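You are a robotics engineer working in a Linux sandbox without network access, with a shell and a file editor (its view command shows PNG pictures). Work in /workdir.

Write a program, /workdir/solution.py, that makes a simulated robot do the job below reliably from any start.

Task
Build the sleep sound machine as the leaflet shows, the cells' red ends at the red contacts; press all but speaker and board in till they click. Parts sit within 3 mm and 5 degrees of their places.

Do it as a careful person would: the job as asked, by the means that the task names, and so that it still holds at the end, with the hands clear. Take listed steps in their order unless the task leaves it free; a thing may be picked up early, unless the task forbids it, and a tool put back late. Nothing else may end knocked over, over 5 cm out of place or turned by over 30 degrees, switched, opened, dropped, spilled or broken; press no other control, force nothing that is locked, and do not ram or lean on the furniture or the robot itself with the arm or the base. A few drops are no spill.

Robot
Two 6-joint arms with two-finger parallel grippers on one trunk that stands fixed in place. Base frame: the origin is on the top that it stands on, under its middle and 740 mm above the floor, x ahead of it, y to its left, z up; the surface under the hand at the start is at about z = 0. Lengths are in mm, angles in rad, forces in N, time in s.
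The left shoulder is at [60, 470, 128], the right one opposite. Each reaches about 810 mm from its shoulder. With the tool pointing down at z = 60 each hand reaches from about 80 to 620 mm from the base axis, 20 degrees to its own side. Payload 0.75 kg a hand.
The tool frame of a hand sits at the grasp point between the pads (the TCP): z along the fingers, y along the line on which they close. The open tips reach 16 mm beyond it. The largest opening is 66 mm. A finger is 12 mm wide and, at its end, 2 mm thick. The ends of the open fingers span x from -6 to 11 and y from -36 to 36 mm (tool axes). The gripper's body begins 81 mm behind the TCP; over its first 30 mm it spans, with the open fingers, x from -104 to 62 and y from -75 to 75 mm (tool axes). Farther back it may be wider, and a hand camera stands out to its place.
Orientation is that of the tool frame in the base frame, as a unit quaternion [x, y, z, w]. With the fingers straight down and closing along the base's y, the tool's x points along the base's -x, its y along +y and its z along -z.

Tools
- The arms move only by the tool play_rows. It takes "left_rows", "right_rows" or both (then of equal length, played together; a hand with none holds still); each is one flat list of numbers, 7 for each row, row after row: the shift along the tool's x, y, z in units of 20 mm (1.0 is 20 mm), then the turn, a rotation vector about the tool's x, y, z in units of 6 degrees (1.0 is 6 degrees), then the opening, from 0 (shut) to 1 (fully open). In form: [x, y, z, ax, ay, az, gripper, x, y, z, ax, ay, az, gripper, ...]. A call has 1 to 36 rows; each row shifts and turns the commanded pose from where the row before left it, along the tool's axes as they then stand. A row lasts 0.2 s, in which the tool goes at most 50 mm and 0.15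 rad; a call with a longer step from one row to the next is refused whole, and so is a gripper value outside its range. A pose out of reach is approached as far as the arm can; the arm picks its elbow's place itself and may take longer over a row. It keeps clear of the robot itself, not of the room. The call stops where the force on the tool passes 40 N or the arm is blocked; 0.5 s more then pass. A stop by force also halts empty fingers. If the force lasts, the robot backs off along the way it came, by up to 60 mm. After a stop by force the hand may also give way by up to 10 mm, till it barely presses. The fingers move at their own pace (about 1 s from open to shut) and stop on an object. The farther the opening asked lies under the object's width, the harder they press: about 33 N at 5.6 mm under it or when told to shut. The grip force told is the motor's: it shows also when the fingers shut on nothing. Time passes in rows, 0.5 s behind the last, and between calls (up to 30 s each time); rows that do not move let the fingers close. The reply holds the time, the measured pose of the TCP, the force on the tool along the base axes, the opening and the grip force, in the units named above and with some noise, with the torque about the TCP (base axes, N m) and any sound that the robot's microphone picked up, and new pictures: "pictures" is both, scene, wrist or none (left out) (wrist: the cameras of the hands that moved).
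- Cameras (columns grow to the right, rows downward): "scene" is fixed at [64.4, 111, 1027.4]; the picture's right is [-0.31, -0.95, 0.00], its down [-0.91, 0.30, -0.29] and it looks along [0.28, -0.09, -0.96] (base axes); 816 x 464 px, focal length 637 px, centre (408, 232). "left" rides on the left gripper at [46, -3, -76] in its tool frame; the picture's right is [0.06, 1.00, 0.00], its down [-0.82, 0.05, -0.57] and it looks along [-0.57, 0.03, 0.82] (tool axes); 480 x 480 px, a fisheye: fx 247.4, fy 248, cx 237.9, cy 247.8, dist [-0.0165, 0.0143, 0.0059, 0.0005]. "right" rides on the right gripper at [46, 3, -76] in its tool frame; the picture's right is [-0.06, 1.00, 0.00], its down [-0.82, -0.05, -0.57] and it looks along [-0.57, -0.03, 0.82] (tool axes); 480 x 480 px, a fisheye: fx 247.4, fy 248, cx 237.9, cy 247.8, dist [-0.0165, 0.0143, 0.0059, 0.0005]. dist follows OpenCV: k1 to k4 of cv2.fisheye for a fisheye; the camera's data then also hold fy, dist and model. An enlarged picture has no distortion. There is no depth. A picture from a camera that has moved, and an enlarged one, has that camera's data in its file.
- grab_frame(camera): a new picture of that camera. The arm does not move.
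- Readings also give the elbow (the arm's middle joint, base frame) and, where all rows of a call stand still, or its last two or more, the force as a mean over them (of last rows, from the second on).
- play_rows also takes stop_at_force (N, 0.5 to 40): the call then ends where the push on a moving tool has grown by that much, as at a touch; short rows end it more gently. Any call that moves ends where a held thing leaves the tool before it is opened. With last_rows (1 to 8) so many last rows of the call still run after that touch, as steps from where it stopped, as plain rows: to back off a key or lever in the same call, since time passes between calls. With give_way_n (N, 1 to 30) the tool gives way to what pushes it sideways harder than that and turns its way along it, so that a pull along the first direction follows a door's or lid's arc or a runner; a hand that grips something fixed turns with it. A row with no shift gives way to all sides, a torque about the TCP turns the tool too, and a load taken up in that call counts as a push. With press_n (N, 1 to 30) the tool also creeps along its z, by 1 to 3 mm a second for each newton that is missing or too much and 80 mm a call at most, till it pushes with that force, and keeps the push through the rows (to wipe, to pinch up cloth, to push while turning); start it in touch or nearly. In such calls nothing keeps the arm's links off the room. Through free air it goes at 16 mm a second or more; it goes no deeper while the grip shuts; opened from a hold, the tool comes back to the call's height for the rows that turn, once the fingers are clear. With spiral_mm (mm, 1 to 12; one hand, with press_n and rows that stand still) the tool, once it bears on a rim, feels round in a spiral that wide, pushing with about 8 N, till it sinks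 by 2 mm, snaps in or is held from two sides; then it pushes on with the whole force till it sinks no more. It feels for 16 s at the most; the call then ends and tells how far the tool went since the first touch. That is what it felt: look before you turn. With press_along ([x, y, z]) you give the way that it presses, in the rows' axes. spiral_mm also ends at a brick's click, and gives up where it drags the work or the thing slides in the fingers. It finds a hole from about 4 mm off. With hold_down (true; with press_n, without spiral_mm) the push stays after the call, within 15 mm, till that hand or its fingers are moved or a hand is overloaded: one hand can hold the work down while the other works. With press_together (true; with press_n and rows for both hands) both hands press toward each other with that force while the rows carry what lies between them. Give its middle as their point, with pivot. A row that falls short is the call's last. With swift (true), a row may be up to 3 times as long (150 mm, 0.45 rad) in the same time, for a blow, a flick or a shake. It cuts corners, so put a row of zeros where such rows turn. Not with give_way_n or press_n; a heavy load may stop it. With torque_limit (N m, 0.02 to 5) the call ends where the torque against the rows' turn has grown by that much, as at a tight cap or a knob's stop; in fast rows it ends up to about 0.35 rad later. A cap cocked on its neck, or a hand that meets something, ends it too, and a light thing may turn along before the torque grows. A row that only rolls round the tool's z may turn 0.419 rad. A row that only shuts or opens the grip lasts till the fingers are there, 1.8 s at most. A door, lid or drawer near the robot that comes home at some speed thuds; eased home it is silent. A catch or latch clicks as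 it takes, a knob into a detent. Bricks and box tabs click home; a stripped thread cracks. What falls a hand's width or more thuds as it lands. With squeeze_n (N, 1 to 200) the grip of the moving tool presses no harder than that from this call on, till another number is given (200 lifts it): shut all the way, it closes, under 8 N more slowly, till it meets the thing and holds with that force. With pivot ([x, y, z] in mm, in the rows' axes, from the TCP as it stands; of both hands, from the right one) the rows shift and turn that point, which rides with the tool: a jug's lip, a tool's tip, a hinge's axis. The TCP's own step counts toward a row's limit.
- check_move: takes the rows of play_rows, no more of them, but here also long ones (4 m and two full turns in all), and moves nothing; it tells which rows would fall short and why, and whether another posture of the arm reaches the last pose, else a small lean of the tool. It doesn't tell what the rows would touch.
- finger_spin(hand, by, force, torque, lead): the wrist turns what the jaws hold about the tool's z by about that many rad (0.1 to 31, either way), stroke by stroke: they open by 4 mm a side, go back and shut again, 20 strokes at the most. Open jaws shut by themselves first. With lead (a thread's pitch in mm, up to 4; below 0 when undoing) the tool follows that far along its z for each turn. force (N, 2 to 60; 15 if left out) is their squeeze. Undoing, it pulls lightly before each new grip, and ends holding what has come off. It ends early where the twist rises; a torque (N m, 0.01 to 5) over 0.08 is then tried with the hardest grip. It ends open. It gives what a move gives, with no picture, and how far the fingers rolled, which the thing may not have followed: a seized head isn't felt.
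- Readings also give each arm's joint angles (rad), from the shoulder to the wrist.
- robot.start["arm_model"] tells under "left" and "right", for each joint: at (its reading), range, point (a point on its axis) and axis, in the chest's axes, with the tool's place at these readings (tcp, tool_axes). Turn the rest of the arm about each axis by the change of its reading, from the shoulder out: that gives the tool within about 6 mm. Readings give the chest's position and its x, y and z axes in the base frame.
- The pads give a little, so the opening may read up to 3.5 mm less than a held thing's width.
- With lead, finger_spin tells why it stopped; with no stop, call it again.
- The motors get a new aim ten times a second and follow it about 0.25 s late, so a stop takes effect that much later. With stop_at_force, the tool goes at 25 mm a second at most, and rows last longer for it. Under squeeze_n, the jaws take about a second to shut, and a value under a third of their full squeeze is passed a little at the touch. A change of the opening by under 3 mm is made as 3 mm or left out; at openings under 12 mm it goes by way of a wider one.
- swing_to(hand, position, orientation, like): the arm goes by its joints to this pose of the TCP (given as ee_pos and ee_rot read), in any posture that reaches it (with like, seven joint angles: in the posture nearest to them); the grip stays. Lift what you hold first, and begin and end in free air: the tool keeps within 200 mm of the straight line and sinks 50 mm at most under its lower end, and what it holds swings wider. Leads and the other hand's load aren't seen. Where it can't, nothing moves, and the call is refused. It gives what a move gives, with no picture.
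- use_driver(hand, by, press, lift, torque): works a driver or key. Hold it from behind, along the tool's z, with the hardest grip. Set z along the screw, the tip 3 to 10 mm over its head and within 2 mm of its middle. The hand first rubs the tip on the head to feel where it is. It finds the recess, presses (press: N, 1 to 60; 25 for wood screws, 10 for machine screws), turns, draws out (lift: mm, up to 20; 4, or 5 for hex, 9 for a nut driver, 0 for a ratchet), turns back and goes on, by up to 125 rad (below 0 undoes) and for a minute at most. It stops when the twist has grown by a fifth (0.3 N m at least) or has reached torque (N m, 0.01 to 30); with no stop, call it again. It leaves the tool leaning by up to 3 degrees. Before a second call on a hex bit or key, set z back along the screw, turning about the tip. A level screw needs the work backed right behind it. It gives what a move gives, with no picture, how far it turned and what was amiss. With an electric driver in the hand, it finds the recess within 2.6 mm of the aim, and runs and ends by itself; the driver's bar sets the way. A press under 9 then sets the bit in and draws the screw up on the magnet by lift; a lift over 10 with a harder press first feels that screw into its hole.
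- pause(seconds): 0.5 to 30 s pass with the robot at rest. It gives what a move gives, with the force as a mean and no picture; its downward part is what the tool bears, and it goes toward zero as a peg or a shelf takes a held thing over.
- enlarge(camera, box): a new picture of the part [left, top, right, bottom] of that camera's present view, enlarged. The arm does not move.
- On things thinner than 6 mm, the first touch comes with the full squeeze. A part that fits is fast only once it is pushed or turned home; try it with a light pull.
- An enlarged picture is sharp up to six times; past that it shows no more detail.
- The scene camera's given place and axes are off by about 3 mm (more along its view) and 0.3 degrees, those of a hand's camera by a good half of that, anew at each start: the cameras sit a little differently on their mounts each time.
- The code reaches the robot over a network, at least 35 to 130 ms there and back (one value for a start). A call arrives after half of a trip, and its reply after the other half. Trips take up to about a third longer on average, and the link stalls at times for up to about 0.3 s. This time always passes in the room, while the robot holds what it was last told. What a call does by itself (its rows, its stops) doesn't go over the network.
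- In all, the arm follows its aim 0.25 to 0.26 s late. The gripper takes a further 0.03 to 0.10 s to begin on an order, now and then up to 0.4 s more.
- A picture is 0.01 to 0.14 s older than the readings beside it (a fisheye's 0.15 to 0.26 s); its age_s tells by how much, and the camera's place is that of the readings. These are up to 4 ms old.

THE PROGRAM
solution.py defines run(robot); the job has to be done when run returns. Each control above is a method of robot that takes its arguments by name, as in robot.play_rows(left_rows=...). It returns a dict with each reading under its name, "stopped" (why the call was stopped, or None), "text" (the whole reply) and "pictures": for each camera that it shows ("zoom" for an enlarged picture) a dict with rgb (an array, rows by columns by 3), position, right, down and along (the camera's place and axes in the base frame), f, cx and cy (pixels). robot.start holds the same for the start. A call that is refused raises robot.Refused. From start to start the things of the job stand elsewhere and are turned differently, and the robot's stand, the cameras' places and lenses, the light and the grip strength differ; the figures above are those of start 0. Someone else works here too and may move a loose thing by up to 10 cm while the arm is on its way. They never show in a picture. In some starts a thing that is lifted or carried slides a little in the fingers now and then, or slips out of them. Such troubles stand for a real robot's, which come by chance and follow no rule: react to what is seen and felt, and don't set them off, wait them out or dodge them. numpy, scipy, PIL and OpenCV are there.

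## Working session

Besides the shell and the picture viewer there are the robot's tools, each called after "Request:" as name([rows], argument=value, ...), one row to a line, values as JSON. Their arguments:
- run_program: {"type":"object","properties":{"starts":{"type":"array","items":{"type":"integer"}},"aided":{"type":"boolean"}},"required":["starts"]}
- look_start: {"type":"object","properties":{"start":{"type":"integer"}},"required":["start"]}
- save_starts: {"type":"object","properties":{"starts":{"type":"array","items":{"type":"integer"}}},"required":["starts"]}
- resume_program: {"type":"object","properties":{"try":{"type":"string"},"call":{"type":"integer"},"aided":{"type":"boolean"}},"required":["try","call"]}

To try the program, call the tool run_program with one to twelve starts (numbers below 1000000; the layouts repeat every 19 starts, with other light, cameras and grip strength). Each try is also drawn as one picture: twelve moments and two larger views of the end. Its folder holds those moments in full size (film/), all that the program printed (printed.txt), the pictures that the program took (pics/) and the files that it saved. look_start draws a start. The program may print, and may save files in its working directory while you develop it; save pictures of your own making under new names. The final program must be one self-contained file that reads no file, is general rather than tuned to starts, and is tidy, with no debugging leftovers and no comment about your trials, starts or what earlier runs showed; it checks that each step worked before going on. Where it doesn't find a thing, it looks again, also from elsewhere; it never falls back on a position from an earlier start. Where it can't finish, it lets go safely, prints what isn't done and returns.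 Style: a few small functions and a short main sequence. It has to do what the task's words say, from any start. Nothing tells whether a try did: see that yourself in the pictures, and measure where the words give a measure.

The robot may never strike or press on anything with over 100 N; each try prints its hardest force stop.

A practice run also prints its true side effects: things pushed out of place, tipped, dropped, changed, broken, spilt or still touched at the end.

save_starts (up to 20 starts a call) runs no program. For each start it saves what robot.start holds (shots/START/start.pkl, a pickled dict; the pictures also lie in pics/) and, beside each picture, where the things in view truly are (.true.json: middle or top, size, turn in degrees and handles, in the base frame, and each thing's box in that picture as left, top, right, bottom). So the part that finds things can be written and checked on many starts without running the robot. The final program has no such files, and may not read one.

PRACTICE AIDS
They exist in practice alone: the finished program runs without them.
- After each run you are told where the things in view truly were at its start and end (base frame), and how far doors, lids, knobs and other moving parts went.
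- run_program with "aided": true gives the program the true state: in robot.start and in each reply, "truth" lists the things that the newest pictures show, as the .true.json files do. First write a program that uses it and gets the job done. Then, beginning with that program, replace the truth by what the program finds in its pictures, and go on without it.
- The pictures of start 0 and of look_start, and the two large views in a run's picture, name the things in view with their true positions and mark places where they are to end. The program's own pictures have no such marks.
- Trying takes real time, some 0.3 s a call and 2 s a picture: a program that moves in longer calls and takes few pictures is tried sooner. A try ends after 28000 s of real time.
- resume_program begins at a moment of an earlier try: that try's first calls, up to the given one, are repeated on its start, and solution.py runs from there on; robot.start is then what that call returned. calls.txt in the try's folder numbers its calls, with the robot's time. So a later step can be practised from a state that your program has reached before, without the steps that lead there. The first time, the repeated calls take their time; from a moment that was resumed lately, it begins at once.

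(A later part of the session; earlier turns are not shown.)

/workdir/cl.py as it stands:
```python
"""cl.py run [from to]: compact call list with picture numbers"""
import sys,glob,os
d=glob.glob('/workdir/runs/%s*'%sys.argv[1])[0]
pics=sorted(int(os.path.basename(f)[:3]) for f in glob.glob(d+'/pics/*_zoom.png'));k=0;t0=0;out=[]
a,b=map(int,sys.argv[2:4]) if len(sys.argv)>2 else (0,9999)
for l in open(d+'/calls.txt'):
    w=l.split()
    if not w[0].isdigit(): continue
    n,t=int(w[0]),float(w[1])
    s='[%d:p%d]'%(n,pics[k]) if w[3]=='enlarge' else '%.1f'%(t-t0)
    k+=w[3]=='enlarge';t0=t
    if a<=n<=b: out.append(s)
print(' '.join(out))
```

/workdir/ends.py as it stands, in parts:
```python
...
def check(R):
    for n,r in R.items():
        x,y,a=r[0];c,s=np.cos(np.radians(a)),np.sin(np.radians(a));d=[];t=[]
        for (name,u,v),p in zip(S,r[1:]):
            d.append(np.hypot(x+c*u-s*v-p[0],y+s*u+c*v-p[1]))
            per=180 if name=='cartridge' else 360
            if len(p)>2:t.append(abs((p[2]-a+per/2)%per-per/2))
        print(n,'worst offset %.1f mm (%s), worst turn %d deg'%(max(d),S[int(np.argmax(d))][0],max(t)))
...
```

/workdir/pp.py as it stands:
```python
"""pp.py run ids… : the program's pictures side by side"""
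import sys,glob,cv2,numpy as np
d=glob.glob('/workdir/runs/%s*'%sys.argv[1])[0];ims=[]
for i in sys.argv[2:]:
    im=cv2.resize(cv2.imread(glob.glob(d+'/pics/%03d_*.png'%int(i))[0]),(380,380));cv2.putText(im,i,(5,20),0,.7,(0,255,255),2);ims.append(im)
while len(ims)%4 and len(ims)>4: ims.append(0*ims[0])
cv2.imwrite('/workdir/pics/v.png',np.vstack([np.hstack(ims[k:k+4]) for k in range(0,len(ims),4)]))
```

View /workdir/pics/v.png

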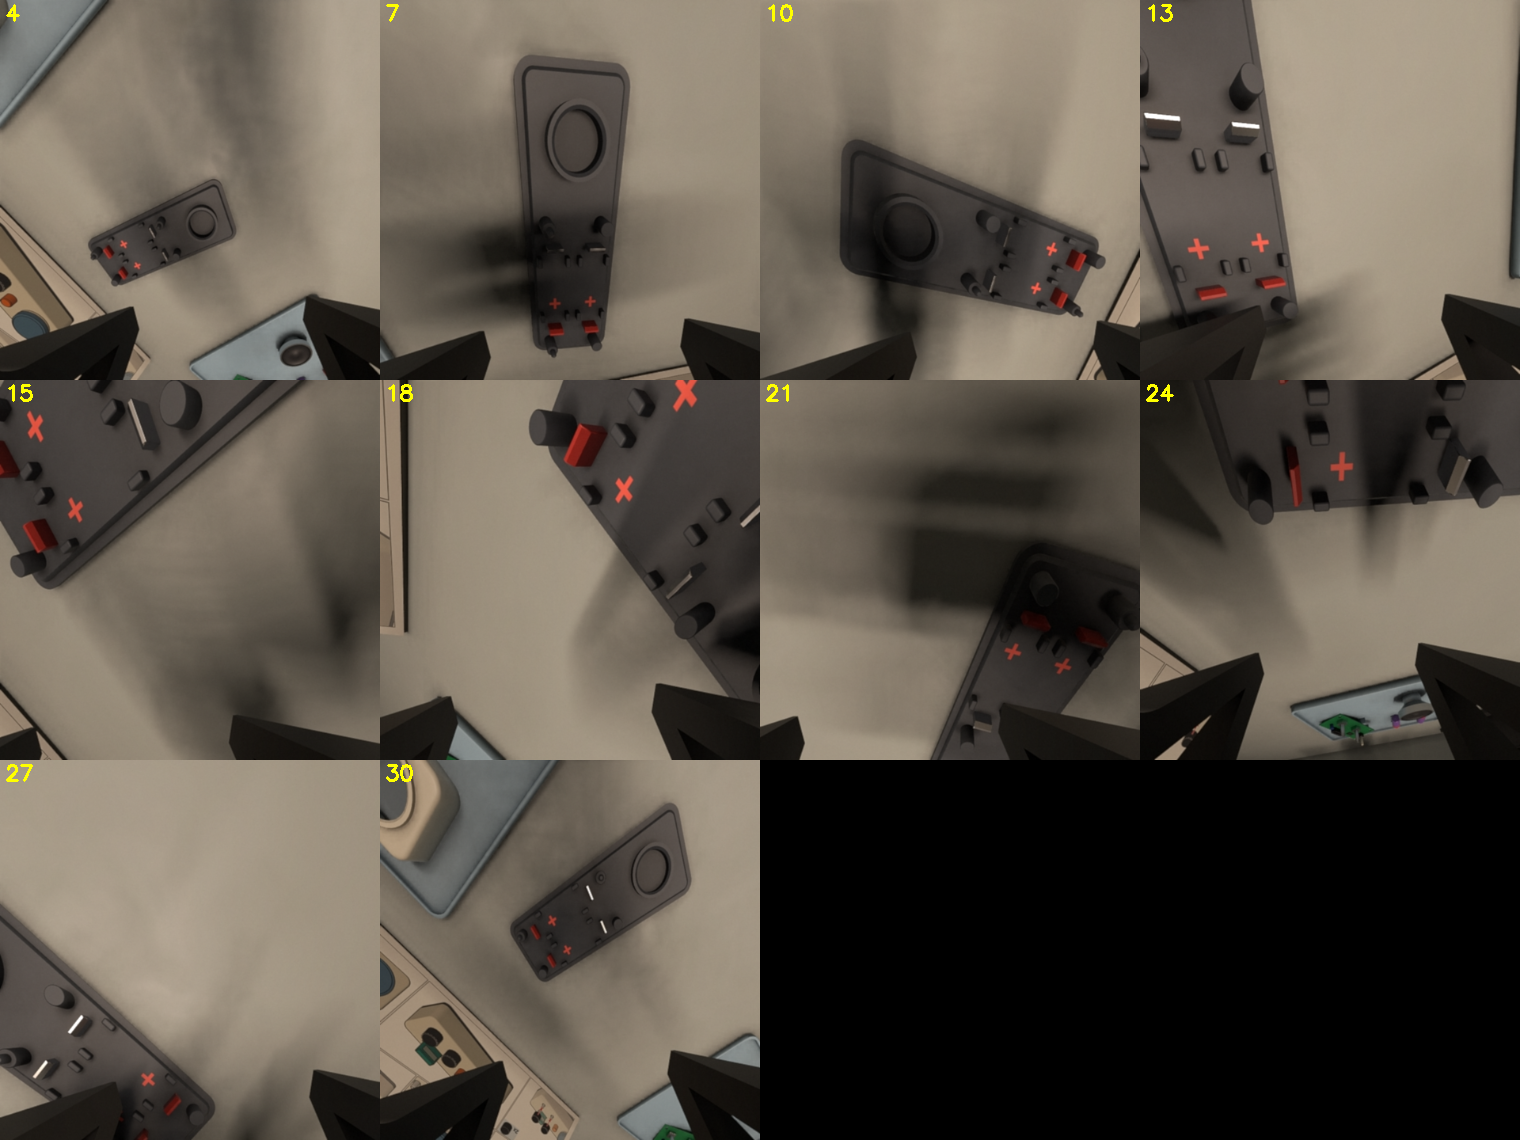

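Request:
run_program(starts=[4025,4026,4027,4028,4029,4030,4031,4032,4033,4034,4035,4036])

```text
start 4025: the program ran to its end; ended at 907 s after 410 calls; force stops 0; side effects: none; picture: runs/068_start4025/film.png
truly, at the start (base frame, mm): sound machine chassis middle [329.0, -18.0, 17.0], turned -25.0 degrees; small speaker middle [287.0, 175.0, 19.0], turned -88.0 degrees; circuit board middle [359.0, 188.0, 23.0], turned 103.0 degrees; lithium cell middle [261.0, 279.0, 11.0], turned -88.0 degrees; lithium cell middle [306.0, 280.0, 11.0], turned 92.0 degrees; sound machine cover middle [386.0, -241.0, 25.0], turned -88.0 degrees; speaker grille middle [281.0, -189.0, 12.0], turned -88.0 degrees; sound cartridge middle [322.0, -303.0, 23.0], turned -88.0 degrees; power button middle [313.0, -248.0, 11.0], turned -88.0 degrees; control knob middle [263.0, -245.0, 12.0], turned -88.0 degrees; control knob middle [61.0, -309.0, 8.0], turned -109.0 degrees; cell tray middle [333.0, 228.0, 7.0], turned -88.0 degrees; cover tray middle [328.0, -243.0, 6.0], turned -88.0 degrees; leaflet middle [586.0, -87.0, 133.0], turned -95.0 degrees
truly, at the end (base frame, mm): sound machine chassis middle [328.0, -21.0, 17.0], turned -25.0 degrees; small speaker middle [283.0, 1.0, 25.0], turned -110.0 degrees; circuit board middle [353.0, -33.0, 41.0], turned -25.0 degrees; lithium cell middle [359.0, -21.0, 17.0], turned -25.0 degrees; lithium cell middle [348.0, -44.0, 17.0], turned -25.0 degrees; sound machine cover middle [328.0, -21.0, 27.0], turned -25.0 degrees; speaker grille middle [283.0, 1.0, 49.0], turned -69.0 degrees; sound cartridge middle [368.0, -23.0, 48.0], turned -24.0 degrees; power button middle [321.0, -18.0, 51.0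], turned -130.0 degrees; control knob middle [341.0, -39.0, 52.0], turned -55.0 degrees; control knob middle [374.0, -54.0, 52.0], turned 60.0 degrees; cover tray middle [325.0, -245.0, 6.0], turned -89.0 degrees; cell tray middle [333.0, 228.0, 7.0], turned -88.0 degrees; leaflet middle [586.0, -87.0, 133.0], turned -95.0 degrees
The sleep sound machine is built.

start 4026: the program ran to its end; ended at 859 s after 390 calls; force stops 0; side effects: none; picture: runs/068_start4026/film.png
truly, at the start (base frame, mm): sound machine chassis middle [276.0, 13.0, 17.0], turned -160.0 degrees; small speaker middle [224.0, 254.0, 19.0], turned -97.0 degrees; circuit board middle [288.0, 175.0, 23.0], turned 74.0 degrees; lithium cell middle [216.0, 361.0, 11.0], turned -97.0 degrees; lithium cell middle [261.0, 355.0, 11.0], turned 83.0 degrees; sound machine cover middle [328.0, -215.0, 25.0], turned -90.0 degrees; speaker grille middle [225.0, -160.0, 12.0], turned -90.0 degrees; sound cartridge middle [262.0, -275.0, 23.0], turned -90.0 degrees; power button middle [255.0, -220.0, 11.0], turned -90.0 degrees; control knob middle [205.0, -215.0, 12.0], turned -90.0 degrees; control knob middle [179.0, -254.0, 12.0], turned -56.0 degrees; cover tray middle [270.0, -215.0, 6.0], turned -90.0 degrees; leaflet middle [528.0, -74.0, 133.0], turned -93.0 degrees; cell tray middle [279.0, 299.0, 7.0], turned -97.0 degrees
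truly, at the end (base frame, mm): sound machine chassis middle [273.0, 13.0, 17.0], turned -161.0 degrees; small speaker middle [320.0, 29.0, 25.0], turned -92.0 degrees; circuit board middle [246.0, 4.0, 41.0], turned -161.0 degrees; lithium cell middle [250.0, -8.0, 17.0], turned -161.0 degrees; lithium cell middle [242.0, 16.0, 17.0], turned -161.0 degrees; sound machine cover middle [273.0, 13.0, 27.0], turned -161.0 degrees; speaker grille middle [320.0, 29.0, 49.0], turned 126.0 degrees; sound cartridge middle [241.0, -14.0, 48.0], turned 19.0 degrees; power button middle [279.0, 15.0, 51.0], turned -87.0 degrees; control knob middle [216.0, 4.0, 52.0], turned -42.0 degrees; control knob middle [250.0, 16.0, 52.0], turned 169.0 degrees; cell tray middle [278.0, 300.0, 7.0], turned -97.0 degrees; cover tray middle [267.0, -217.0, 6.0], turned -91.0 degrees; leaflet middle [528.0, -74.0, 133.0], turned -93.0 degrees
The sleep sound machine is built.

start 4027: the program ran to its end; ended at 865 s after 396 calls; force stops 0; side effects: none; picture: runs/068_start4027/film.png
truly, at the start (base frame, mm): sound machine chassis middle [299.0, 7.0, 17.0], turned -44.0 degrees; small speaker middle [228.0, 220.0, 19.0], turned -86.0 degrees; circuit board middle [362.0, 176.0, 25.0], turned 160.0 degrees; lithium cell middle [198.0, 323.0, 11.0], turned -86.0 degrees; lithium cell middle [243.0, 327.0, 11.0], turned 94.0 degrees; sound machine cover middle [333.0, -198.0, 25.0], turned -89.0 degrees; speaker grille middle [229.0, -144.0, 12.0], turned -89.0 degrees; sound cartridge middle [268.0, -259.0, 23.0], turned -89.0 degrees; power button middle [260.0, -204.0, 11.0], turned -89.0 degrees; control knob middle [210.0, -199.0, 12.0], turned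 -89.0 degrees; control knob middle [107.0, -328.0, 8.0], turned 82.0 degrees; cover tray middle [275.0, -199.0, 6.0], turned -89.0 degrees; leaflet middle [542.0, 3.0, 133.0], turned -92.0 degrees; cell tray middle [272.0, 275.0, 7.0], turned -86.0 degrees
truly, at the end (base frame, mm): sound machine chassis middle [298.0, 10.0, 17.0], turned -45.0 degrees; small speaker middle [262.0, 45.0, 25.0], turned -90.0 degrees; circuit board middle [317.0, -10.0, 41.0], turned -45.0 degrees; lithium cell middle [327.0, -1.0, 17.0], turned -44.0 degrees; lithium cell middle [308.0, -19.0, 17.0], turned -45.0 degrees; sound machine cover middle [298.0, 10.0, 27.0], turned -45.0 degrees; speaker grille middle [262.0, 45.0, 49.0], turned 61.0 degrees; sound cartridge middle [335.0, -6.0, 48.0], turned -45.0 degrees; power button middle [292.0, 15.0, 51.0], turned 3.0 degrees; control knob middle [330.0, -37.0, 52.0], turned -100.0 degrees; control knob middle [304.0, -11.0, 52.0], turned 158.0 degrees; cell tray middle [272.0, 275.0, 7.0], turned -86.0 degrees; cover tray middle [273.0, -202.0, 6.0], turned -90.0 degrees
knob: the knob is no longer under the hand
The sleep sound machine is built.

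start 4028: the program ran to its end; ended at 942 s after 403 calls; force stops 0; side effects: none; picture: runs/068_start4028/film.png
truly, at the start (base frame, mm): sound machine chassis middle [357.0, 25.0, 17.0], turned 17.0 degrees; small speaker middle [273.0, 222.0, 19.0], turned -89.0 degrees; circuit board middle [371.0, 354.0, 25.0], turned 169.0 degrees; lithium cell middle [248.0, 327.0, 11.0], turned -89.0 degrees; lithium cell middle [293.0, 328.0, 11.0], turned 91.0 degrees; sound machine cover middle [389.0, -260.0, 25.0], turned -96.0 degrees; speaker grille middle [292.0, -195.0, 12.0], turned -96.0 degrees; sound cartridge middle [318.0, -313.0, 23.0], turned -96.0 degrees; power button middle [316.0, -258.0, 11.0], turned -96.0 degrees; control knob middle [267.0, -248.0, 12.0], turned -96.0 degrees; control knob middle [166.0, -340.0, 8.0], turned -150.0 degrees; cell tray middle [319.0, 276.0, 7.0], turned -89.0 degrees; cover tray middle [332.0, -254.0, 6.0], turned -96.0 degrees; leaflet middle [584.0, 38.0, 133.0], turned -95.0 degrees
truly, at the end (base frame, mm): sound machine chassis middle [355.0, 22.0, 17.0], turned 16.0 degrees; small speaker middle [306.0, 8.0, 25.0], turned -99.0 degrees; circuit board middle [381.0, 30.0, 41.0], turned 16.0 degrees; lithium cell middle [378.0, 42.0, 17.0], turned 15.0 degrees; lithium cell middle [385.0, 17.0, 17.0], turned 16.0 degrees; sound machine cover middle [355.0, 22.0, 27.0], turned 16.0 degrees; speaker grille middle [306.0, 8.0, 49.0], turned 70.0 degrees; sound cartridge middle [386.0, 47.0, 48.0], turned 16.0 degrees; power button middle [348.0, 20.0, 51.0], turned 70.0 degrees; control knob middle [376.0, 18.0, 52.0], turned 129.0 degrees; control knob middle [411.0, 28.0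, 52.0], turned 17.0 degrees; cell tray middle [319.0, 277.0, 7.0], turned -89.0 degrees; cover tray middle [329.0, -257.0, 6.0], turned -96.0 degrees
The sleep sound machine is built.

start 4029: the program ran to its end; ended at 821 s after 389 calls; force stops 0; side effects: none; picture: runs/068_start4029/film.png
truly, at the start (base frame, mm): sound machine chassis middle [230.0, 22.0, 17.0], turned 168.0 degrees; small speaker middle [222.0, 233.0, 19.0], turned -90.0 degrees; circuit board middle [350.0, 190.0, 25.0], turned 140.0 degrees; lithium cell middle [200.0, 338.0, 11.0], turned -90.0 degrees; lithium cell middle [245.0, 338.0, 11.0], turned 90.0 degrees; sound machine cover middle [334.0, -208.0, 25.0], turned -86.0 degrees; speaker grille middle [228.0, -160.0, 12.0], turned -86.0 degrees; sound cartridge middle [272.0, -272.0, 23.0], turned -86.0 degrees; power button middle [262.0, -218.0, 11.0], turned -86.0 degrees; control knob middle [212.0, -216.0, 12.0], turned -86.0 degrees; control knob middle [-6.0, -233.0, 8.0], turned -46.0 degrees; leaflet middle [526.0, 63.0, 133.0], turned -92.0 degrees; cover tray middle [276.0, -212.0, 6.0], turned -86.0 degrees; cell tray middle [270.0, 285.0, 7.0], turned -90.0 degrees
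truly, at the end (base frame, mm): sound machine chassis middle [228.0, 21.0, 17.0], turned 168.0 degrees; small speaker middle [277.0, 10.0, 25.0], turned -90.0 degrees; circuit board middle [201.0, 26.0, 41.0], turned 168.0 degrees; lithium cell middle [198.0, 14.0, 17.0], turned 168.0 degrees; lithium cell middle [204.0, 39.0, 17.0], turned 167.0 degrees; sound machine cover middle [228.0, 21.0, 27.0], turned 167.0 degrees; speaker grille middle [277.0, 10.0, 49.0], turned -54.0 degrees; sound cartridge middle [189.0, 14.0, 48.0], turned -13.0 degrees; power button middle [235.0, 19.0, 51.0], turned -115.0 degrees; control knob middle [211.0, 34.0, 52.0], turned -54.0 degrees; control knob middle [176.0, 42.0, 52.0], turned 167.0 degrees; cell tray middle [270.0, 285.0, 7.0], turned -90.0 degrees; cover tray middle [274.0, -215.0, 6.0], turned -87.0 degrees; leaflet middle [526.0, 63.0, 133.0], turned -92.0 degrees
The sleep sound machine is built.

start 4030: the program ran to its end; ended at 875 s after 412 calls; force stops 0; side effects: none; picture: runs/068_start4030/film.png
truly, at the start (base frame, mm): sound machine chassis middle [258.0, -24.0, 17.0], turned -89.0 degrees; small speaker middle [189.0, 190.0, 19.0], turned -88.0 degrees; circuit board middle [158.0, 345.0, 25.0], turned 170.0 degrees; lithium cell middle [163.0, 293.0, 11.0], turned -88.0 degrees; lithium cell middle [208.0, 296.0, 11.0], turned 92.0 degrees; sound machine cover middle [278.0, -265.0, 25.0], turned -90.0 degrees; speaker grille middle [175.0, -210.0, 12.0], turned -90.0 degrees; sound cartridge middle [212.0, -325.0, 23.0], turned -90.0 degrees; power button middle [205.0, -270.0, 11.0], turned -90.0 degrees; control knob middle [155.0, -265.0, 12.0], turned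 -90.0 degrees; control knob middle [71.0, -295.0, 8.0], turned 86.0 degrees; leaflet middle [501.0, -41.0, 133.0], turned -90.0 degrees; cover tray middle [220.0, -265.0, 6.0], turned -90.0 degrees; cell tray middle [235.0, 244.0, 7.0], turned -87.0 degrees
truly, at the end (base frame, mm): sound machine chassis middle [257.0, -21.0, 17.0], turned -90.0 degrees; small speaker middle [256.0, 29.0, 25.0], turned -91.0 degrees; circuit board middle [257.0, -49.0, 41.0], turned -90.0 degrees; lithium cell middle [270.0, -49.0, 17.0], turned -89.0 degrees; lithium cell middle [244.0, -49.0, 17.0], turned -90.0 degrees; sound machine cover middle [257.0, -21.0, 27.0], turned -89.0 degrees; speaker grille middle [256.0, 29.0, 49.0], turned 4.0 degrees; sound cartridge middle [272.0, -59.0, 48.0], turned -90.0 degrees; power button middle [257.0, -14.0, 51.0], turned -90.0 degrees; control knob middle [247.0, -41.0, 52.0], turned -135.0 degrees; control knob middle [247.0, -77.0, 52.0], turned -4.0 degrees; cover tray middle [219.0, -265.0, 6.0], turned -90.0 degrees; cell tray middle [235.0, 244.0, 7.0], turned -87.0 degrees; leaflet middle [501.0, -41.0, 133.0], turned -90.0 degrees
The sleep sound machine is built.

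start 4031: the program ran to its end; ended at 880 s after 386 calls; force stops 0; side effects: none; picture: runs/068_start4031/film.png
truly, at the start (base frame, mm): sound machine chassis middle [288.0, 6.0, 17.0], turned -46.0 degrees; small speaker middle [224.0, 241.0, 19.0], turned -94.0 degrees; circuit board middle [347.0, 197.0, 24.0], turned -38.0 degrees; lithium cell middle [209.0, 348.0, 11.0], turned -94.0 degrees; lithium cell middle [254.0, 345.0, 11.0], turned 86.0 degrees; sound machine cover middle [324.0, -234.0, 25.0], turned -104.0 degrees; speaker grille middle [237.0, -156.0, 12.0], turned -104.0 degrees; sound cartridge middle [246.0, -276.0, 23.0], turned -104.0 degrees; power button middle [252.0, -221.0, 11.0], turned -104.0 degrees; control knob middle [205.0, -205.0, 12.0], turned -104.0 degrees; control knob middle [163.0, -251.0, 12.0], turned -121.0 degrees; cover tray middle [268.0, -220.0, 6.0], turned -104.0 degrees; leaflet middle [533.0, 27.0, 133.0], turned -87.0 degrees; cell tray middle [275.0, 290.0, 7.0], turned -94.0 degrees
truly, at the end (base frame, mm): sound machine chassis middle [287.0, 5.0, 17.0], turned -47.0 degrees; small speaker middle [253.0, 41.0, 25.0], turned -97.0 degrees; circuit board middle [306.0, -15.0, 41.0], turned -47.0 degrees; lithium cell middle [316.0, -6.0, 17.0], turned -46.0 degrees; lithium cell middle [297.0, -24.0, 17.0], turned -46.0 degrees; sound machine cover middle [287.0, 5.0, 27.0], turned -46.0 degrees; speaker grille middle [252.0, 41.0, 49.0], turned 58.0 degrees; sound cartridge middle [324.0, -12.0, 48.0], turned 134.0 degrees; power button middle [282.0, 10.0, 51.0], turned -46.0 degrees; control knob middle [318.0, -43.0, 52.0], turned -79.0 degrees; control knob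 middle [293.0, -16.0, 52.0], turned 162.0 degrees; cell tray middle [275.0, 290.0, 7.0], turned -94.0 degrees; cover tray middle [266.0, -222.0, 6.0], turned -104.0 degrees
The sleep sound machine is built.

start 4032: the program ran to its end; ended at 917 s after 407 calls; force stops 0; side effects: none; picture: runs/068_start4032/film.png
truly, at the start (base frame, mm): sound machine chassis middle [269.0, 23.0, 17.0], turned -57.0 degrees; small speaker middle [222.0, 233.0, 19.0], turned -90.0 degrees; circuit board middle [338.0, 180.0, 25.0], turned 76.0 degrees; lithium cell middle [200.0, 338.0, 11.0], turned -90.0 degrees; lithium cell middle [245.0, 338.0, 11.0], turned 90.0 degrees; sound machine cover middle [328.0, -215.0, 25.0], turned -90.0 degrees; speaker grille middle [225.0, -160.0, 12.0], turned -90.0 degrees; sound cartridge middle [262.0, -275.0, 23.0], turned -90.0 degrees; power button middle [255.0, -220.0, 11.0], turned -90.0 degrees; control knob middle [205.0, -215.0, 12.0], turned -90.0 degrees; control knob middle [74.0, -250.0, 8.0], turned -58.0 degrees; cover tray middle [270.0, -215.0, 6.0], turned -90.0 degrees; leaflet middle [549.0, 43.0, 133.0], turned -88.0 degrees; cell tray middle [270.0, 285.0, 7.0], turned -90.0 degrees
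truly, at the end (base frame, mm): sound machine chassis middle [267.0, 23.0, 17.0], turned -57.0 degrees; small speaker middle [240.0, 65.0, 25.0], turned -83.0 degrees; circuit board middle [282.0, -1.0, 41.0], turned -57.0 degrees; lithium cell middle [271.0, -8.0, 17.0], turned -58.0 degrees; lithium cell middle [293.0, 6.0, 17.0], turned -57.0 degrees; sound machine cover middle [267.0, 23.0, 27.0], turned -57.0 degrees; speaker grille middle [240.0, 65.0, 49.0], turned 63.0 degrees; sound cartridge middle [300.0, -1.0, 48.0], turned 123.0 degrees; power button middle [263.0, 29.0, 51.0], turned 136.0 degrees; control knob middle [270.0, 1.0, 52.0], turned -103.0 degrees; control knob middle [289.0, -30.0, 52.0], turned -85.0 degrees; cell tray middle [270.0, 285.0, 7.0], turned -90.0 degrees; cover tray middle [267.0, -218.0, 6.0], turned -91.0 degrees; leaflet middle [549.0, 43.0, 133.0], turned -88.0 degrees
cell: the cell is no longer under the hand
The sleep sound machine is built.

start 4033: the program ran to its end; ended at 1010 s after 456 calls; force stops 0; side effects: none; picture: runs/068_start4033/film.png
truly, at the start (base frame, mm): sound machine chassis middle [242.0, 107.0, 17.0], turned -15.0 degrees; small speaker middle [222.0, 237.0, 19.0], turned -93.0 degrees; circuit board middle [346.0, 226.0, 23.0], turned -36.0 degrees; lithium cell middle [204.0, 343.0, 11.0], turned -93.0 degrees; lithium cell middle [249.0, 341.0, 11.0], turned 87.0 degrees; sound machine cover middle [324.0, -195.0, 25.0], turned -95.0 degrees; speaker grille middle [226.0, -131.0, 12.0], turned -95.0 degrees; sound cartridge middle [254.0, -249.0, 23.0], turned -95.0 degrees; power button middle [251.0, -193.0, 11.0], turned -95.0 degrees; control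 knob middle [202.0, -184.0, 12.0], turned -95.0 degrees; control knob middle [76.0, -319.0, 8.0], turned 20.0 degrees; cover tray middle [267.0, -190.0, 6.0], turned -95.0 degrees; leaflet middle [527.0, -12.0, 133.0], turned -92.0 degrees; cell tray middle [272.0, 287.0, 7.0], turned -93.0 degrees
truly, at the end (base frame, mm): sound machine chassis middle [229.0, 72.0, 17.0], turned -14.0 degrees; small speaker middle [181.0, 84.0, 25.0], turned -107.0 degrees; circuit board middle [256.0, 64.0, 41.0], turned -14.0 degrees; lithium cell middle [259.0, 77.0, 17.0], turned -15.0 degrees; lithium cell middle [253.0, 52.0, 17.0], turned -14.0 degrees; sound machine cover middle [229.0, 72.0, 27.0], turned -14.0 degrees; speaker grille middle [181.0, 84.0, 49.0], turned 132.0 degrees; sound cartridge middle [269.0, 76.0, 48.0], turned 165.0 degrees; power button middle [222.0, 73.0, 51.0], turned 70.0 degrees; control knob middle [245.0, 57.0, 52.0], turned -94.0 degrees; control knob middle [280.0, 48.0, 52.0], turned -130.0 degrees; cell tray middle [272.0, 287.0, 7.0], turned -93.0 degrees; cover tray middle [264.0, -192.0, 6.0], turned -95.0 degrees
The sleep sound machine is built.

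start 4034: the program ran to its end; ended at 876 s after 403 calls; force stops 0; side effects: none; picture: runs/068_start4034/film.png
truly, at the start (base frame, mm): sound machine chassis middle [244.0, 31.0, 17.0], turned 22.0 degrees; small speaker middle [227.0, 245.0, 19.0], turned -84.0 degrees; circuit board middle [322.0, 392.0, 27.0], turned 51.0 degrees; lithium cell middle [194.0, 347.0, 11.0], turned -84.0 degrees; lithium cell middle [239.0, 351.0, 11.0], turned 96.0 degrees; sound machine cover middle [328.0, -215.0, 25.0], turned -90.0 degrees; speaker grille middle [225.0, -160.0, 12.0], turned -90.0 degrees; sound cartridge middle [262.0, -275.0, 23.0], turned -90.0 degrees; power button middle [255.0, -220.0, 11.0], turned -90.0 degrees; control knob middle [205.0, -215.0, 12.0], turned -90.0 degrees; control knob middle [232.0, -350.0, 8.0], turned 22.0 degrees; leaflet middle [526.0, 12.0, 133.0], turned -94.0 degrees; cover tray middle [270.0, -215.0, 6.0], turned -90.0 degrees; cell tray middle [269.0, 301.0, 7.0], turned -84.0 degrees
truly, at the end (base frame, mm): sound machine chassis middle [243.0, 32.0, 17.0], turned 23.0 degrees; small speaker middle [197.0, 13.0, 25.0], turned -94.0 degrees; circuit board middle [269.0, 43.0, 41.0], turned 23.0 degrees; lithium cell middle [264.0, 55.0, 17.0], turned 23.0 degrees; lithium cell middle [274.0, 31.0, 17.0], turned 22.0 degrees; sound machine cover middle [243.0, 32.0, 27.0], turned 23.0 degrees; speaker grille middle [197.0, 13.0, 49.0], turned -83.0 degrees; sound cartridge middle [272.0, 60.0, 48.0], turned 23.0 degrees; power button middle [237.0, 29.0, 51.0], turned 32.0 degrees; control knob middle [265.0, 30.0, 52.0], turned 130.0 degrees; control knob middle [298.0, 44.0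, 52.0], turned -77.0 degrees; cell tray middle [269.0, 301.0, 7.0], turned -84.0 degrees; cover tray middle [268.0, -219.0, 6.0], turned -90.0 degrees
The sleep sound machine is built.

start 4035: the program ran to its end; ended at 864 s after 397 calls; force stops 0; side effects: none; picture: runs/068_start4035/film.png
truly, at the start (base frame, mm): sound machine chassis middle [280.0, 16.0, 17.0], turned -142.0 degrees; small speaker middle [238.0, 232.0, 19.0], turned -88.0 degrees; circuit board middle [348.0, 391.0, 25.0], turned -180.0 degrees; lithium cell middle [213.0, 336.0, 11.0], turned -88.0 degrees; lithium cell middle [258.0, 337.0, 11.0], turned 92.0 degrees; sound machine cover middle [335.0, -210.0, 25.0], turned -91.0 degrees; speaker grille middle [233.0, -153.0, 12.0], turned -91.0 degrees; sound cartridge middle [269.0, -269.0, 23.0], turned -91.0 degrees; power button middle [262.0, -214.0, 11.0], turned -91.0 degrees; control knob middle [212.0, -208.0, 12.0], turned -91.0 degrees; control knob middle [124.0, -276.0, 8.0], turned 79.0 degrees; cover tray middle [277.0, -209.0, 6.0], turned -91.0 degrees; cell tray middle [284.0, 285.0, 7.0], turned -88.0 degrees; leaflet middle [556.0, 78.0, 133.0], turned -90.0 degrees
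truly, at the end (base frame, mm): sound machine chassis middle [278.0, 17.0, 17.0], turned -143.0 degrees; small speaker middle [318.0, 47.0, 25.0], turned -84.0 degrees; circuit board middle [256.0, 0.0, 41.0], turned -143.0 degrees; lithium cell middle [264.0, -10.0, 17.0], turned -143.0 degrees; lithium cell middle [248.0, 11.0, 17.0], turned -143.0 degrees; sound machine cover middle [278.0, 17.0, 27.0], turned -143.0 degrees; speaker grille middle [318.0, 47.0, 49.0], turned -83.0 degrees; sound cartridge middle [256.0, -18.0, 48.0], turned -143.0 degrees; power button middle [284.0, 21.0, 51.0], turned 66.0 degrees; control knob middle [256.0, 13.0, 52.0], turned -84.0 degrees; control knob middle [227.0, -9.0, 52.0], turned 131.0 degrees; cell tray middle [284.0, 285.0, 7.0], turned -88.0 degrees; cover tray middle [274.0, -212.0, 6.0], turned -91.0 degrees; leaflet middle [556.0, 78.0, 133.0], turned -90.0 degrees
The sleep sound machine is built.

start 4036: the program ran to its end; ended at 947 s after 435 calls; force stops 0; side effects: none; picture: runs/068_start4036/film.png
truly, at the start (base frame, mm): sound machine chassis middle [281.0, -4.0, 17.0], turned 174.0 degrees; small speaker middle [287.0, 206.0, 19.0], turned -87.0 degrees; circuit board middle [439.0, 309.0, 25.0], turned 168.0 degrees; lithium cell middle [261.0, 310.0, 11.0], turned -87.0 degrees; lithium cell middle [306.0, 312.0, 11.0], turned 93.0 degrees; sound machine cover middle [378.0, -265.0, 25.0], turned -90.0 degrees; speaker grille middle [275.0, -210.0, 12.0], turned -90.0 degrees; sound cartridge middle [312.0, -325.0, 23.0], turned -90.0 degrees; power button middle [305.0, -270.0, 11.0], turned -90.0 degrees; control knob middle [255.0, -265.0, 12.0], turned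 -90.0 degrees; control knob middle [36.0, -286.0, 8.0], turned -25.0 degrees; cell tray middle [333.0, 260.0, 7.0], turned -87.0 degrees; leaflet middle [573.0, -14.0, 133.0], turned -89.0 degrees; cover tray middle [320.0, -265.0, 6.0], turned -90.0 degrees
truly, at the end (base frame, mm): sound machine chassis middle [277.0, -3.0, 17.0], turned 173.0 degrees; small speaker middle [327.0, -9.0, 25.0], turned 98.0 degrees; circuit board middle [249.0, 0.0, 41.0], turned 173.0 degrees; lithium cell middle [248.0, -13.0, 17.0], turned 173.0 degrees; lithium cell middle [251.0, 13.0, 17.0], turned 173.0 degrees; sound machine cover middle [277.0, -3.0, 27.0], turned 173.0 degrees; speaker grille middle [327.0, -9.0, 49.0], turned 68.0 degrees; sound cartridge middle [237.0, -14.0, 48.0], turned -6.0 degrees; power button middle [284.0, -5.0, 51.0], turned -129.0 degrees; control knob middle [258.0, 9.0, 52.0], turned -38.0 degrees; control knob middle [222.0, 13.0, 52.0], turned -138.0 degrees; cover tray middle [316.0, -267.0, 6.0], turned -91.0 degrees; cell tray middle [333.0, 260.0, 7.0], turned -87.0 degrees
speaker: the speaker is no longer under the hand
The sleep sound machine is built.
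```

```bash
cd /workdir && sed -n 1,30p solution.py && echo ... && sed -n '/^class Arm/,/^MIDDLE/p' solution.py
```

```text
"""Builds the sleep sound machine with two arms, guided by their hand cameras.

Each arm first learns the errors of its joint readings from several views of the chassis. Every part
is then found by its colour, measured by the edges of its shape, picked, measured again in the
fingers, lowered into its seat and pressed till it clicks. Poses are 4 x 4 matrices, lengths in mm.
"""
import re
from contextlib import suppress
from dataclasses import dataclass, field, replace
from functools import cache
from itertools import chain, product

import cv2
import numpy as np
from scipy import fft
from scipy.optimize import least_squares
from scipy.spatial.transform import Rotation

DEG = np.pi / 180
BOTH = (-1, 1)
UP = np.array([0, 0, 1.])
SIDES = {'left': 1, 'right': -1}


class Trouble(Exception):
    """A step did not work."""


# ---------------------------------------------------------------- poses

...
class Arm:
    """An arm and what it has seen. Its poses are true ones: the errors of its readings are taken out."""

    def __init__(self, robot, side):
        self.robot, self.side, self.reply = robot, side, robot.start
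        self.lens = robot.start['pictures'][side]
        self.errors = np.zeros(12)  # of the six joint readings, then of the camera's mount
        self.lag = np.zeros(6)      # by which the joints stay behind on the way down
        self.command, self.opening, self.hold = self.reading(), OPEN, None
        self.heard = []                       # 'snap' for each catch that took, 'pop' for each that let go
        self.chassis, self.grey = None, None  # the machine's pose and the table's colour, as this camera sees them
        self.loose, self.to_search = [], []   # parts seen lying about, and places still to look at
        self.missed = None                    # the name of a part that was at none of these places
        self.snags = []                       # where the fingers have caught on something

    def reading(self):
        turn = Rotation.from_quat(self.reply[self.side + '_ee_rot'])
        return frame(turn.as_matrix(), self.reply[self.side + '_ee_pos'])

    def width(self):
        return self.reply[self.side + '_gripper_width']

    def listen(self, reply):
        self.heard += re.findall(r'\b(snap|pop)', reply['text'])
        return reply

    def clicked(self):
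        """Whether one more catch holds than before: a snap that only makes up for a pop does not count."""
        return self.heard.count('snap') > self.heard.count('pop')

    def offset(self, T, angles):
        return forward(self.side, joints(self.side, T) + angles)[0]

    def pose(self):
        return self.offset(self.reading(), self.errors[:6])

    def aim(self):
        return self.offset(self.command, self.errors[:6] - self.lag)

    def camera(self, reading, errors):
        return self.offset(reading, errors[:6]) @ camera_mount(self.side) @ to_pose(errors[6:12])

    def play(self, path):
        """Goes through these poses, a row each. Tells whether it came to the end."""
        for first in range(0, len(path), 36):
            rows = []
            for T in path[first:first + 36]:
                row = (to_vector(inv(self.command) @ self.offset(T, self.lag - self.errors[:6])) / ROW_UNIT).round(2)
                self.command = self.command @ to_pose(row * ROW_UNIT)
                rows += [*row.tolist(), self.opening / OPEN]
            self.reply = self.listen(self.robot.play_rows(**{self.side + '_rows': rows}))
            if self.reply['stopped'] or 'out of reach' in self.reply['text']:
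                self.command = self.reading()
                return False
        return True

    def follow(self, path):
        if elbow_out(joints(self.side, path[-1])) > 128:
            raise Trouble(f'the {self.side} elbow would swing out too far')
        if not self.play(path + path[-1:]):
            raise Trouble(f"the {self.side} arm was stopped: {self.reply['stopped'] or 'out of reach'}")

    def move(self, T, step=6):
        self.follow(line(self.aim(), T, step))

    def set_opening(self, opening):
        self.opening = min(opening, OPEN)
        self.play([self.aim()])

    def travel(self, T, height=115):
        A = self.aim()
        A_up, T_up = [within_reach(self.side, at(z=over(height - X[2, 3])) @ X) for X in (A, T)]
        self.follow(line(A, A_up, 12) + sweep(self.side, A_up, T_up) + line(T_up, T, 12))

    def park(self):
        T = frame(about(1, np.pi), (340, 430 * SIDES[self.side], 200))
        if apart(self.aim(), T) > 20:
            self.travel(T)

    def descend(self, T, up, farther=0):
        """Comes down to T and farther, at a steady pace and with a run-up that takes up the joints' friction."""
        heights = np.linspace(18, -farther, round(10 + farther / 2))
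        path = [self.offset(at(*up * height) @ T, [0, -.0025 * over(height), 0, 0, 0, 0]) for height in heights]
        return self.play(line(self.aim(), path[0], 10) + path)

    def settle(self, T, up, shares=(1, .5, .35)):
        """Comes down to T several times, and learns how far the joints lag."""
        for share in shares:
            if not self.descend(T, up):
                raise Trouble('the hand met something')
            self.lag += share * (joints(self.side, T) - joints(self.side, self.pose()))

    def height_over(self, T):
        return self.pose()[2, 3] - T[2, 3]

    def bear(self, T, force):
        """With the tool held up near T, aims so far beyond that the soft joints press straight down with this force."""
        rest = at(z=self.height_over(T)) @ T
        gives = forward(self.side, joints(self.side, rest))[1] @ [0, 0, -force] / STIFFNESS
        return self.play(line(self.aim(), self.offset(rest, gives), 3))

    def cover_hand(self, picture, tool):
        """Marks what the fingers hide in a picture that is taken with the tool at this pose."""
        finger = np.array([[9.5, -.3, 16.5], [-3, -.3, 16.5], [9.5, 3, 16.5], [-14, -.3, -50], [22, -.3, -76],
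                           [22, 30, -40], [22, 36, -47], [22, 28, -76]]) + [0, self.width() / 2, 0]
        for y in BOTH:
            picture.fill(picture.hidden, tool, finger * [1, y, 1], 1)
        return picture

    def look(self, points, target=None):
        """An enlarged picture of these points. The hand's load counts as in the way, unless it is the target."""
        camera = self.camera(self.reading(), self.errors)
        P = apply(inv(camera), points)
        P = P[:, :2] / np.maximum(P[:, 2], np.abs(P[:, :2]).max(1) / 1.3)[:, None]
        low, high = np.minimum(P.min(0), 1.1), np.maximum(P.max(0), -1.1)
        (u, v), half = (low + high) / 2, max(.16, (high - low).max() / 2)
        ends = fisheye_pixels(self.lens, np.array([[[u + x * half, v + y * half, 1] for x in BOTH] for y in BOTH]))
        box = np.clip([ends[:, 0, 0].max(), ends[0, :, 1].max(), ends[:, 1, 0].min(), ends[1, :, 1].min()], 0, 480)
        shot = self.listen(self.robot.enlarge(camera=self.side, box=box.astype(int).tolist()))['pictures']['zoom']
        rgb = cv2.GaussianBlur(shot['rgb'].astype(np.float32), (0, 0), .6)
        picture = Picture(rgb, shot['f'], (shot['cx'], shot['cy']), camera).shrunk(np.mean(points, 0), 6)
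        if self.hold and self.hold.part is not target:
            picture.hide(self.hold.part.shape, self.pose() @ self.hold.in_hand @ self.hold.part.axes)
        return self.cover_hand(picture, self.pose())

    def look_at(self, part, pose, margin):
        return self.look(apply(pose @ part.axes, corners(part.shape, margin)), part)

    def look_around(self, place, half=150):
        self.opening = 0 if self.hold else OPEN
        self.travel(viewpoint(self.side, np.r_[place[:2], 0], 2.1 * half), 130)
        return self.look([[place[0] + x * half, place[1] + y * half, 0] for x in BOTH for y in BOTH])


# ---------------------------------------------------------------- finding the chassis and the parts

MIDDLE = [(295, 25), (295, 160), (295, -110), (400, 25), (200, 25)]
```

```bash
cd /workdir && cmp solution.py cand_v6.py && cmp solution.py runs/068_start4036/solution.py && echo "solution.py is the tested file" && python3 - <<'E'
from ends import check
check({
4003:[(269,74,28),(225,50),(293,88,28),(287,99,28),(300,76,28),(269,74,28),(225,51),(294,106,28),(262,71),(291,75),(322,93)],
4002:[(358,-13,-8),(309,-7),(385,-18,-8),(387,-4,-8),(384,-30,-8),(358,-13,-8),(308,-7),(396,-4,-8),(350,-13),(376,-27),(411,-32)],
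4025:[(328,-21,-25),(283,1),(353,-33,-25),(359,-21,-25),(348,-44,-25),(328,-21,-25),(283,1),(368,-23,-24),(321,-18),(341,-39),(374,-54)],
4026:[(273,13,-161),(320,29),(246,4,-161),(250,-8,-161),(242,16,-161),(273,13,-161),(320,29),(241,-14,19),(279,15),(250,16),(216,4)],
4027:[(298,10,-45),(262,45),(317,-10,-45),(327,-1,-44),(308,-19,-45),(298,10,-45),(262,45),(335,-6,-45),(292,15),(304,-11),(330,-37)],
4028:[(355,22,16),(306,8),(381,30,16),(378,42,15),(385,17,16),(355,22,16),(306,8),(386,47,16),(348,20),(376,18),(411,28)],
4029:[(228,21,168),(277,10),(201,26,168),(198,14,168),(204,39,167),(228,21,167),(277,10),(189,14,-13),(235,19),(211,34),(176,42)],
4030:[(257,-21,-90),(256,29),(257,-49,-90),(270,-49,-89),(244,-49,-90),(257,-21,-89),(256,29),(272,-59,-90),(257,-14),(247,-41),(247,-77)],
4031:[(287,5,-47),(253,41),(306,-15,-47),(316,-6,-46),(297,-24,-46),(287,5,-46),(252,41),(324,-12,134),(282,10),(293,-16),(318,-43)],
4032:[(267,23,-57),(240,65),(282,-1,-57),(293,6,-57),(271,-8,-58),(267,23,-57),(240,65),(300,-1,123),(263,29),(270,1),(289,-30)],
4033:[(229,72,-14),(181,84),(256,64,-14),(259,77,-15),(253,52,-14),(229,72,-14),(181,84),(269,76,165),(222,73),(245,57),(280,48)],
4034:[(243,32,23),(197,13),(269,43,23),(264,55,23),(274,31,22),(243,32,23),(197,13),(272,60,23),(237,29),(265,30),(298,44)],
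4035:[(278,17,-143),(318,47),(256,0,-143),(264,-10,-143),(248,11,-143),(278,17,-143),(318,47),(256,-18,-143),(284,21),(256,13),(227,-9)],
4036:[(277,-3,173),(327,-9),(249,0,173),(248,-13,173),(251,13,173),(277,-3,173),(327,-9),(237,-14,-6),(284,-5),(258,9),(222,13)],
})
E
for d in runs/06[678]_*; do grep -v "is built" $d/printed.txt | sed "s|^|$(basename $d): |" | cut -c1-150; done
for r in 067_start4016 067_start4020 067_start4024 067_start4022; do echo $r; awk '$4!="play_rows" && $4!="enlarge" || NF>4' runs/$r/calls.txt | cut -c1-200 | head -5; done
python3 cl.py 067_start4016 195 262
```

```text
solution.py is the tested file
4003 worst offset 1.9 mm (knob), worst turn 0 deg
4002 worst offset 1.8 mm (cartridge), worst turn 0 deg
4025 worst offset 1.0 mm (knob), worst turn 1 deg
4026 worst offset 1.1 mm (cartridge), worst turn 0 deg
4027 worst offset 1.1 mm (knob), worst turn 1 deg
4028 worst offset 1.4 mm (cartridge), worst turn 1 deg
4029 worst offset 1.3 mm (cartridge), worst turn 1 deg
4030 worst offset 1.0 mm (speaker), worst turn 1 deg
4031 worst offset 1.1 mm (grille), worst turn 1 deg
4032 worst offset 0.6 mm (cell), worst turn 1 deg
4033 worst offset 1.5 mm (cartridge), worst turn 1 deg
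4034 worst offset 0.8 mm (knob), worst turn 1 deg
4035 worst offset 0.7 mm (cartridge), worst turn 0 deg
4036 worst offset 1.1 mm (button), worst turn 1 deg
066_start4002: speaker: no speaker is to be seen
067_start4014: knob: the knob is no longer under the hand
067_start4016: cover: the fingers are 0.0 mm apart on the cover
067_start4020: cover: the right arm was stopped: stopped in row 5 (right hand): the held thing left the tool; the commanded pose is now the measured o
067_start4024: board: the left arm was stopped: stopped in row 7 (left hand): the held thing left the tool; the commanded pose is now the measured one
068_start4027: knob: the knob is no longer under the hand
068_start4032: cell: the cell is no longer under the hand
068_start4036: speaker: the speaker is no longer under the hand
067_start4016
067_start4020
067_start4024
067_start4022
4.4 0.8 [197:p236] 5.0 4.6 0.8 [201:p241] 3.9 [203:p243] 7.5 [205:p245] 1.9 [207:p247] 3.2 3.4 6.1 1.6 1.0 2.9 5.6 [215:p256] 8.4 [217:p259] 2.0 [219:p261] 3.3 3.3 6.6 1.5 [224:p266] 2.9 [226:p268] 8.1 2.6 [229:p272] [230:p273] 5.0 3.6 3.5 [234:p277] 7.4 1.0 1.0 1.1 1.0 0.9 2.4 1.0 3.1 7.8 1.0 0.7 [247:p291] 3.7 [249:p293] 2.3 [251:p295] 3.3 3.4 5.0 1.4 [256:p301] 2.6 [258:p303] 3.7 [260:p305] [261:p306] 4.0
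```

View /workdir/runs/068_start4033/film.png

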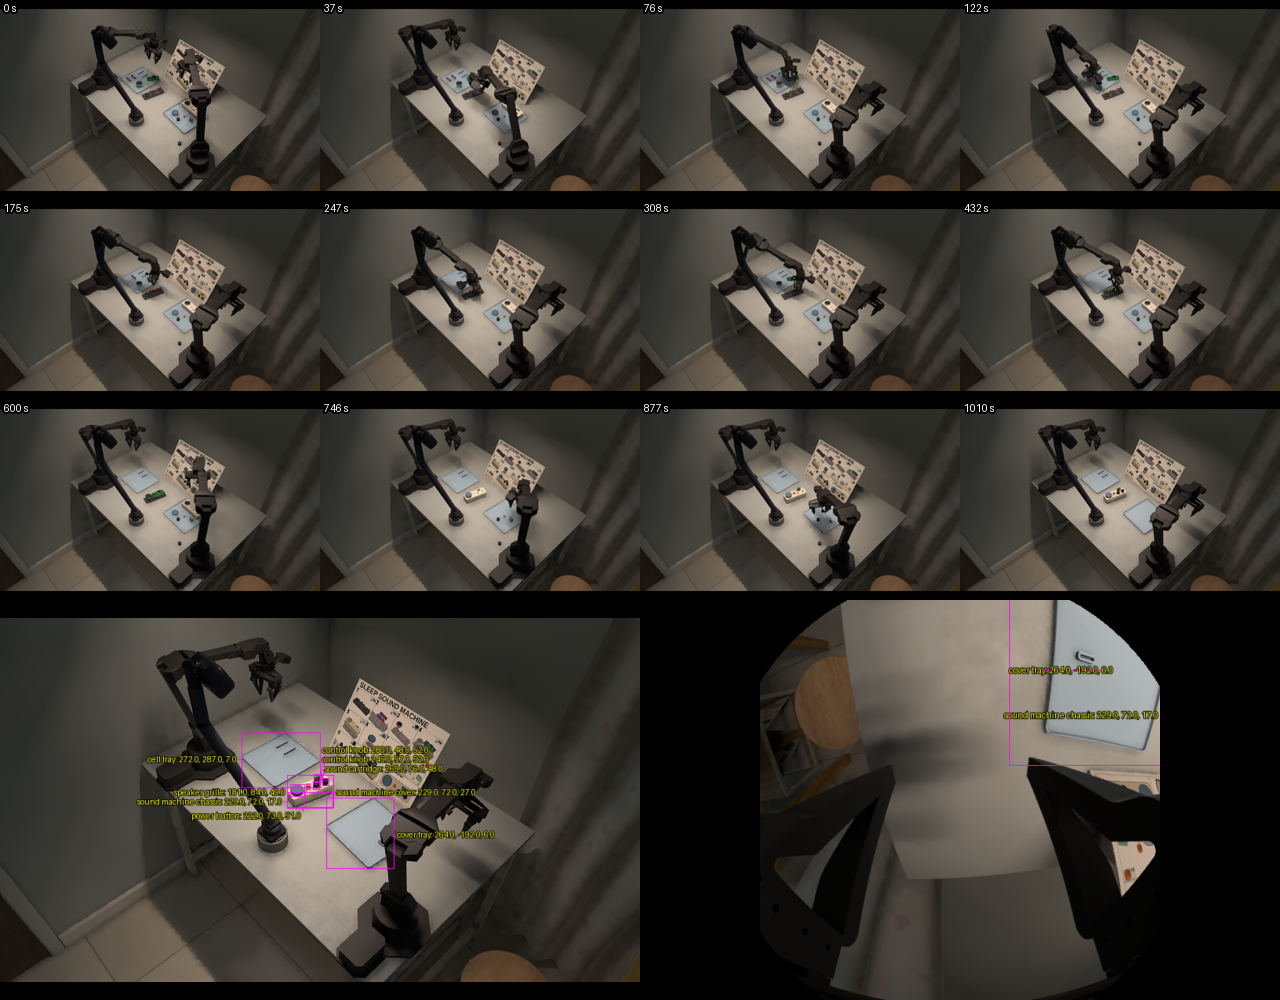

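```bash
cd /workdir && python3 pp.py 067_start4016 241 243 245 247 256 259 261 268
```

```text
(no output)
```

View /workdir/pics/v.png

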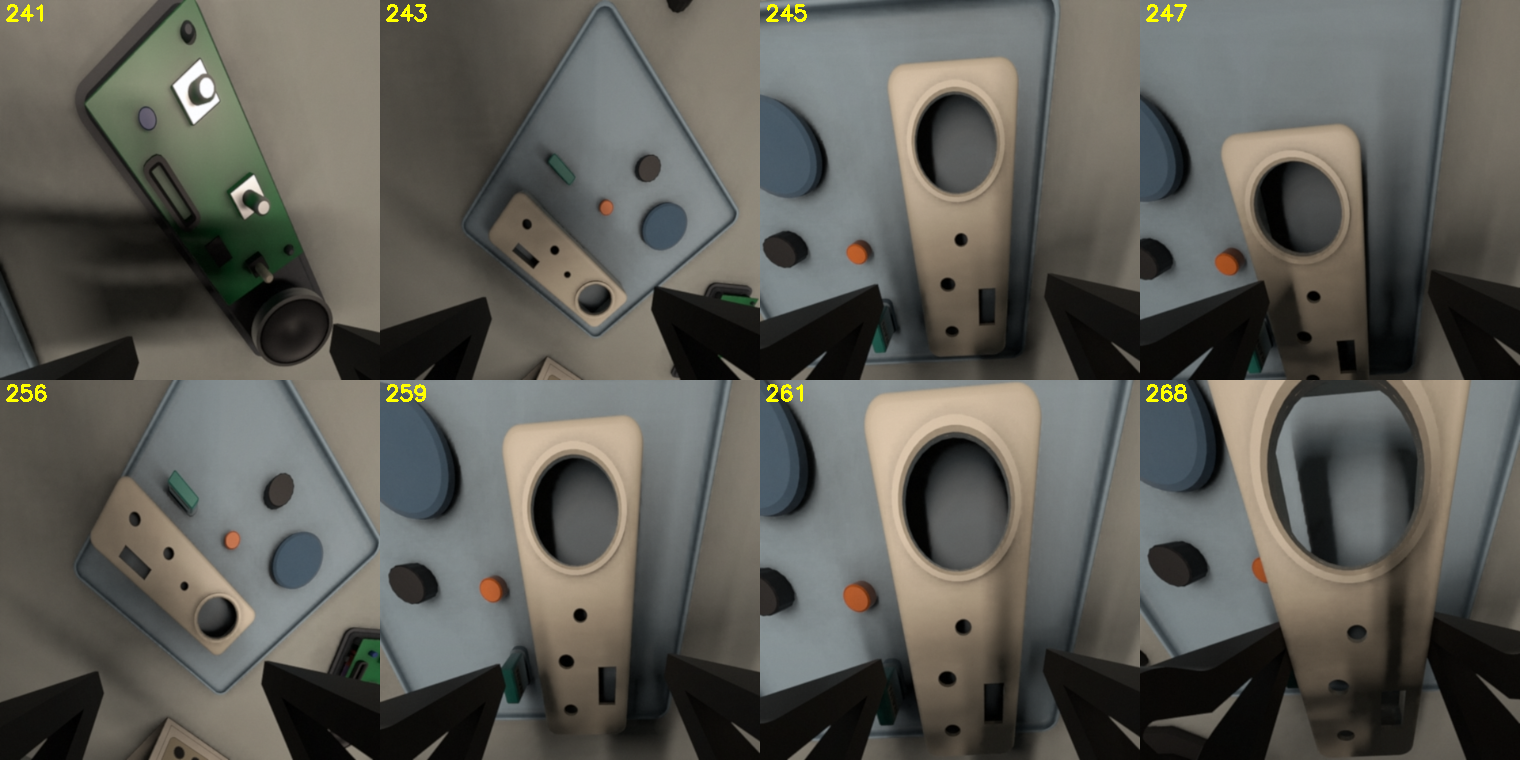

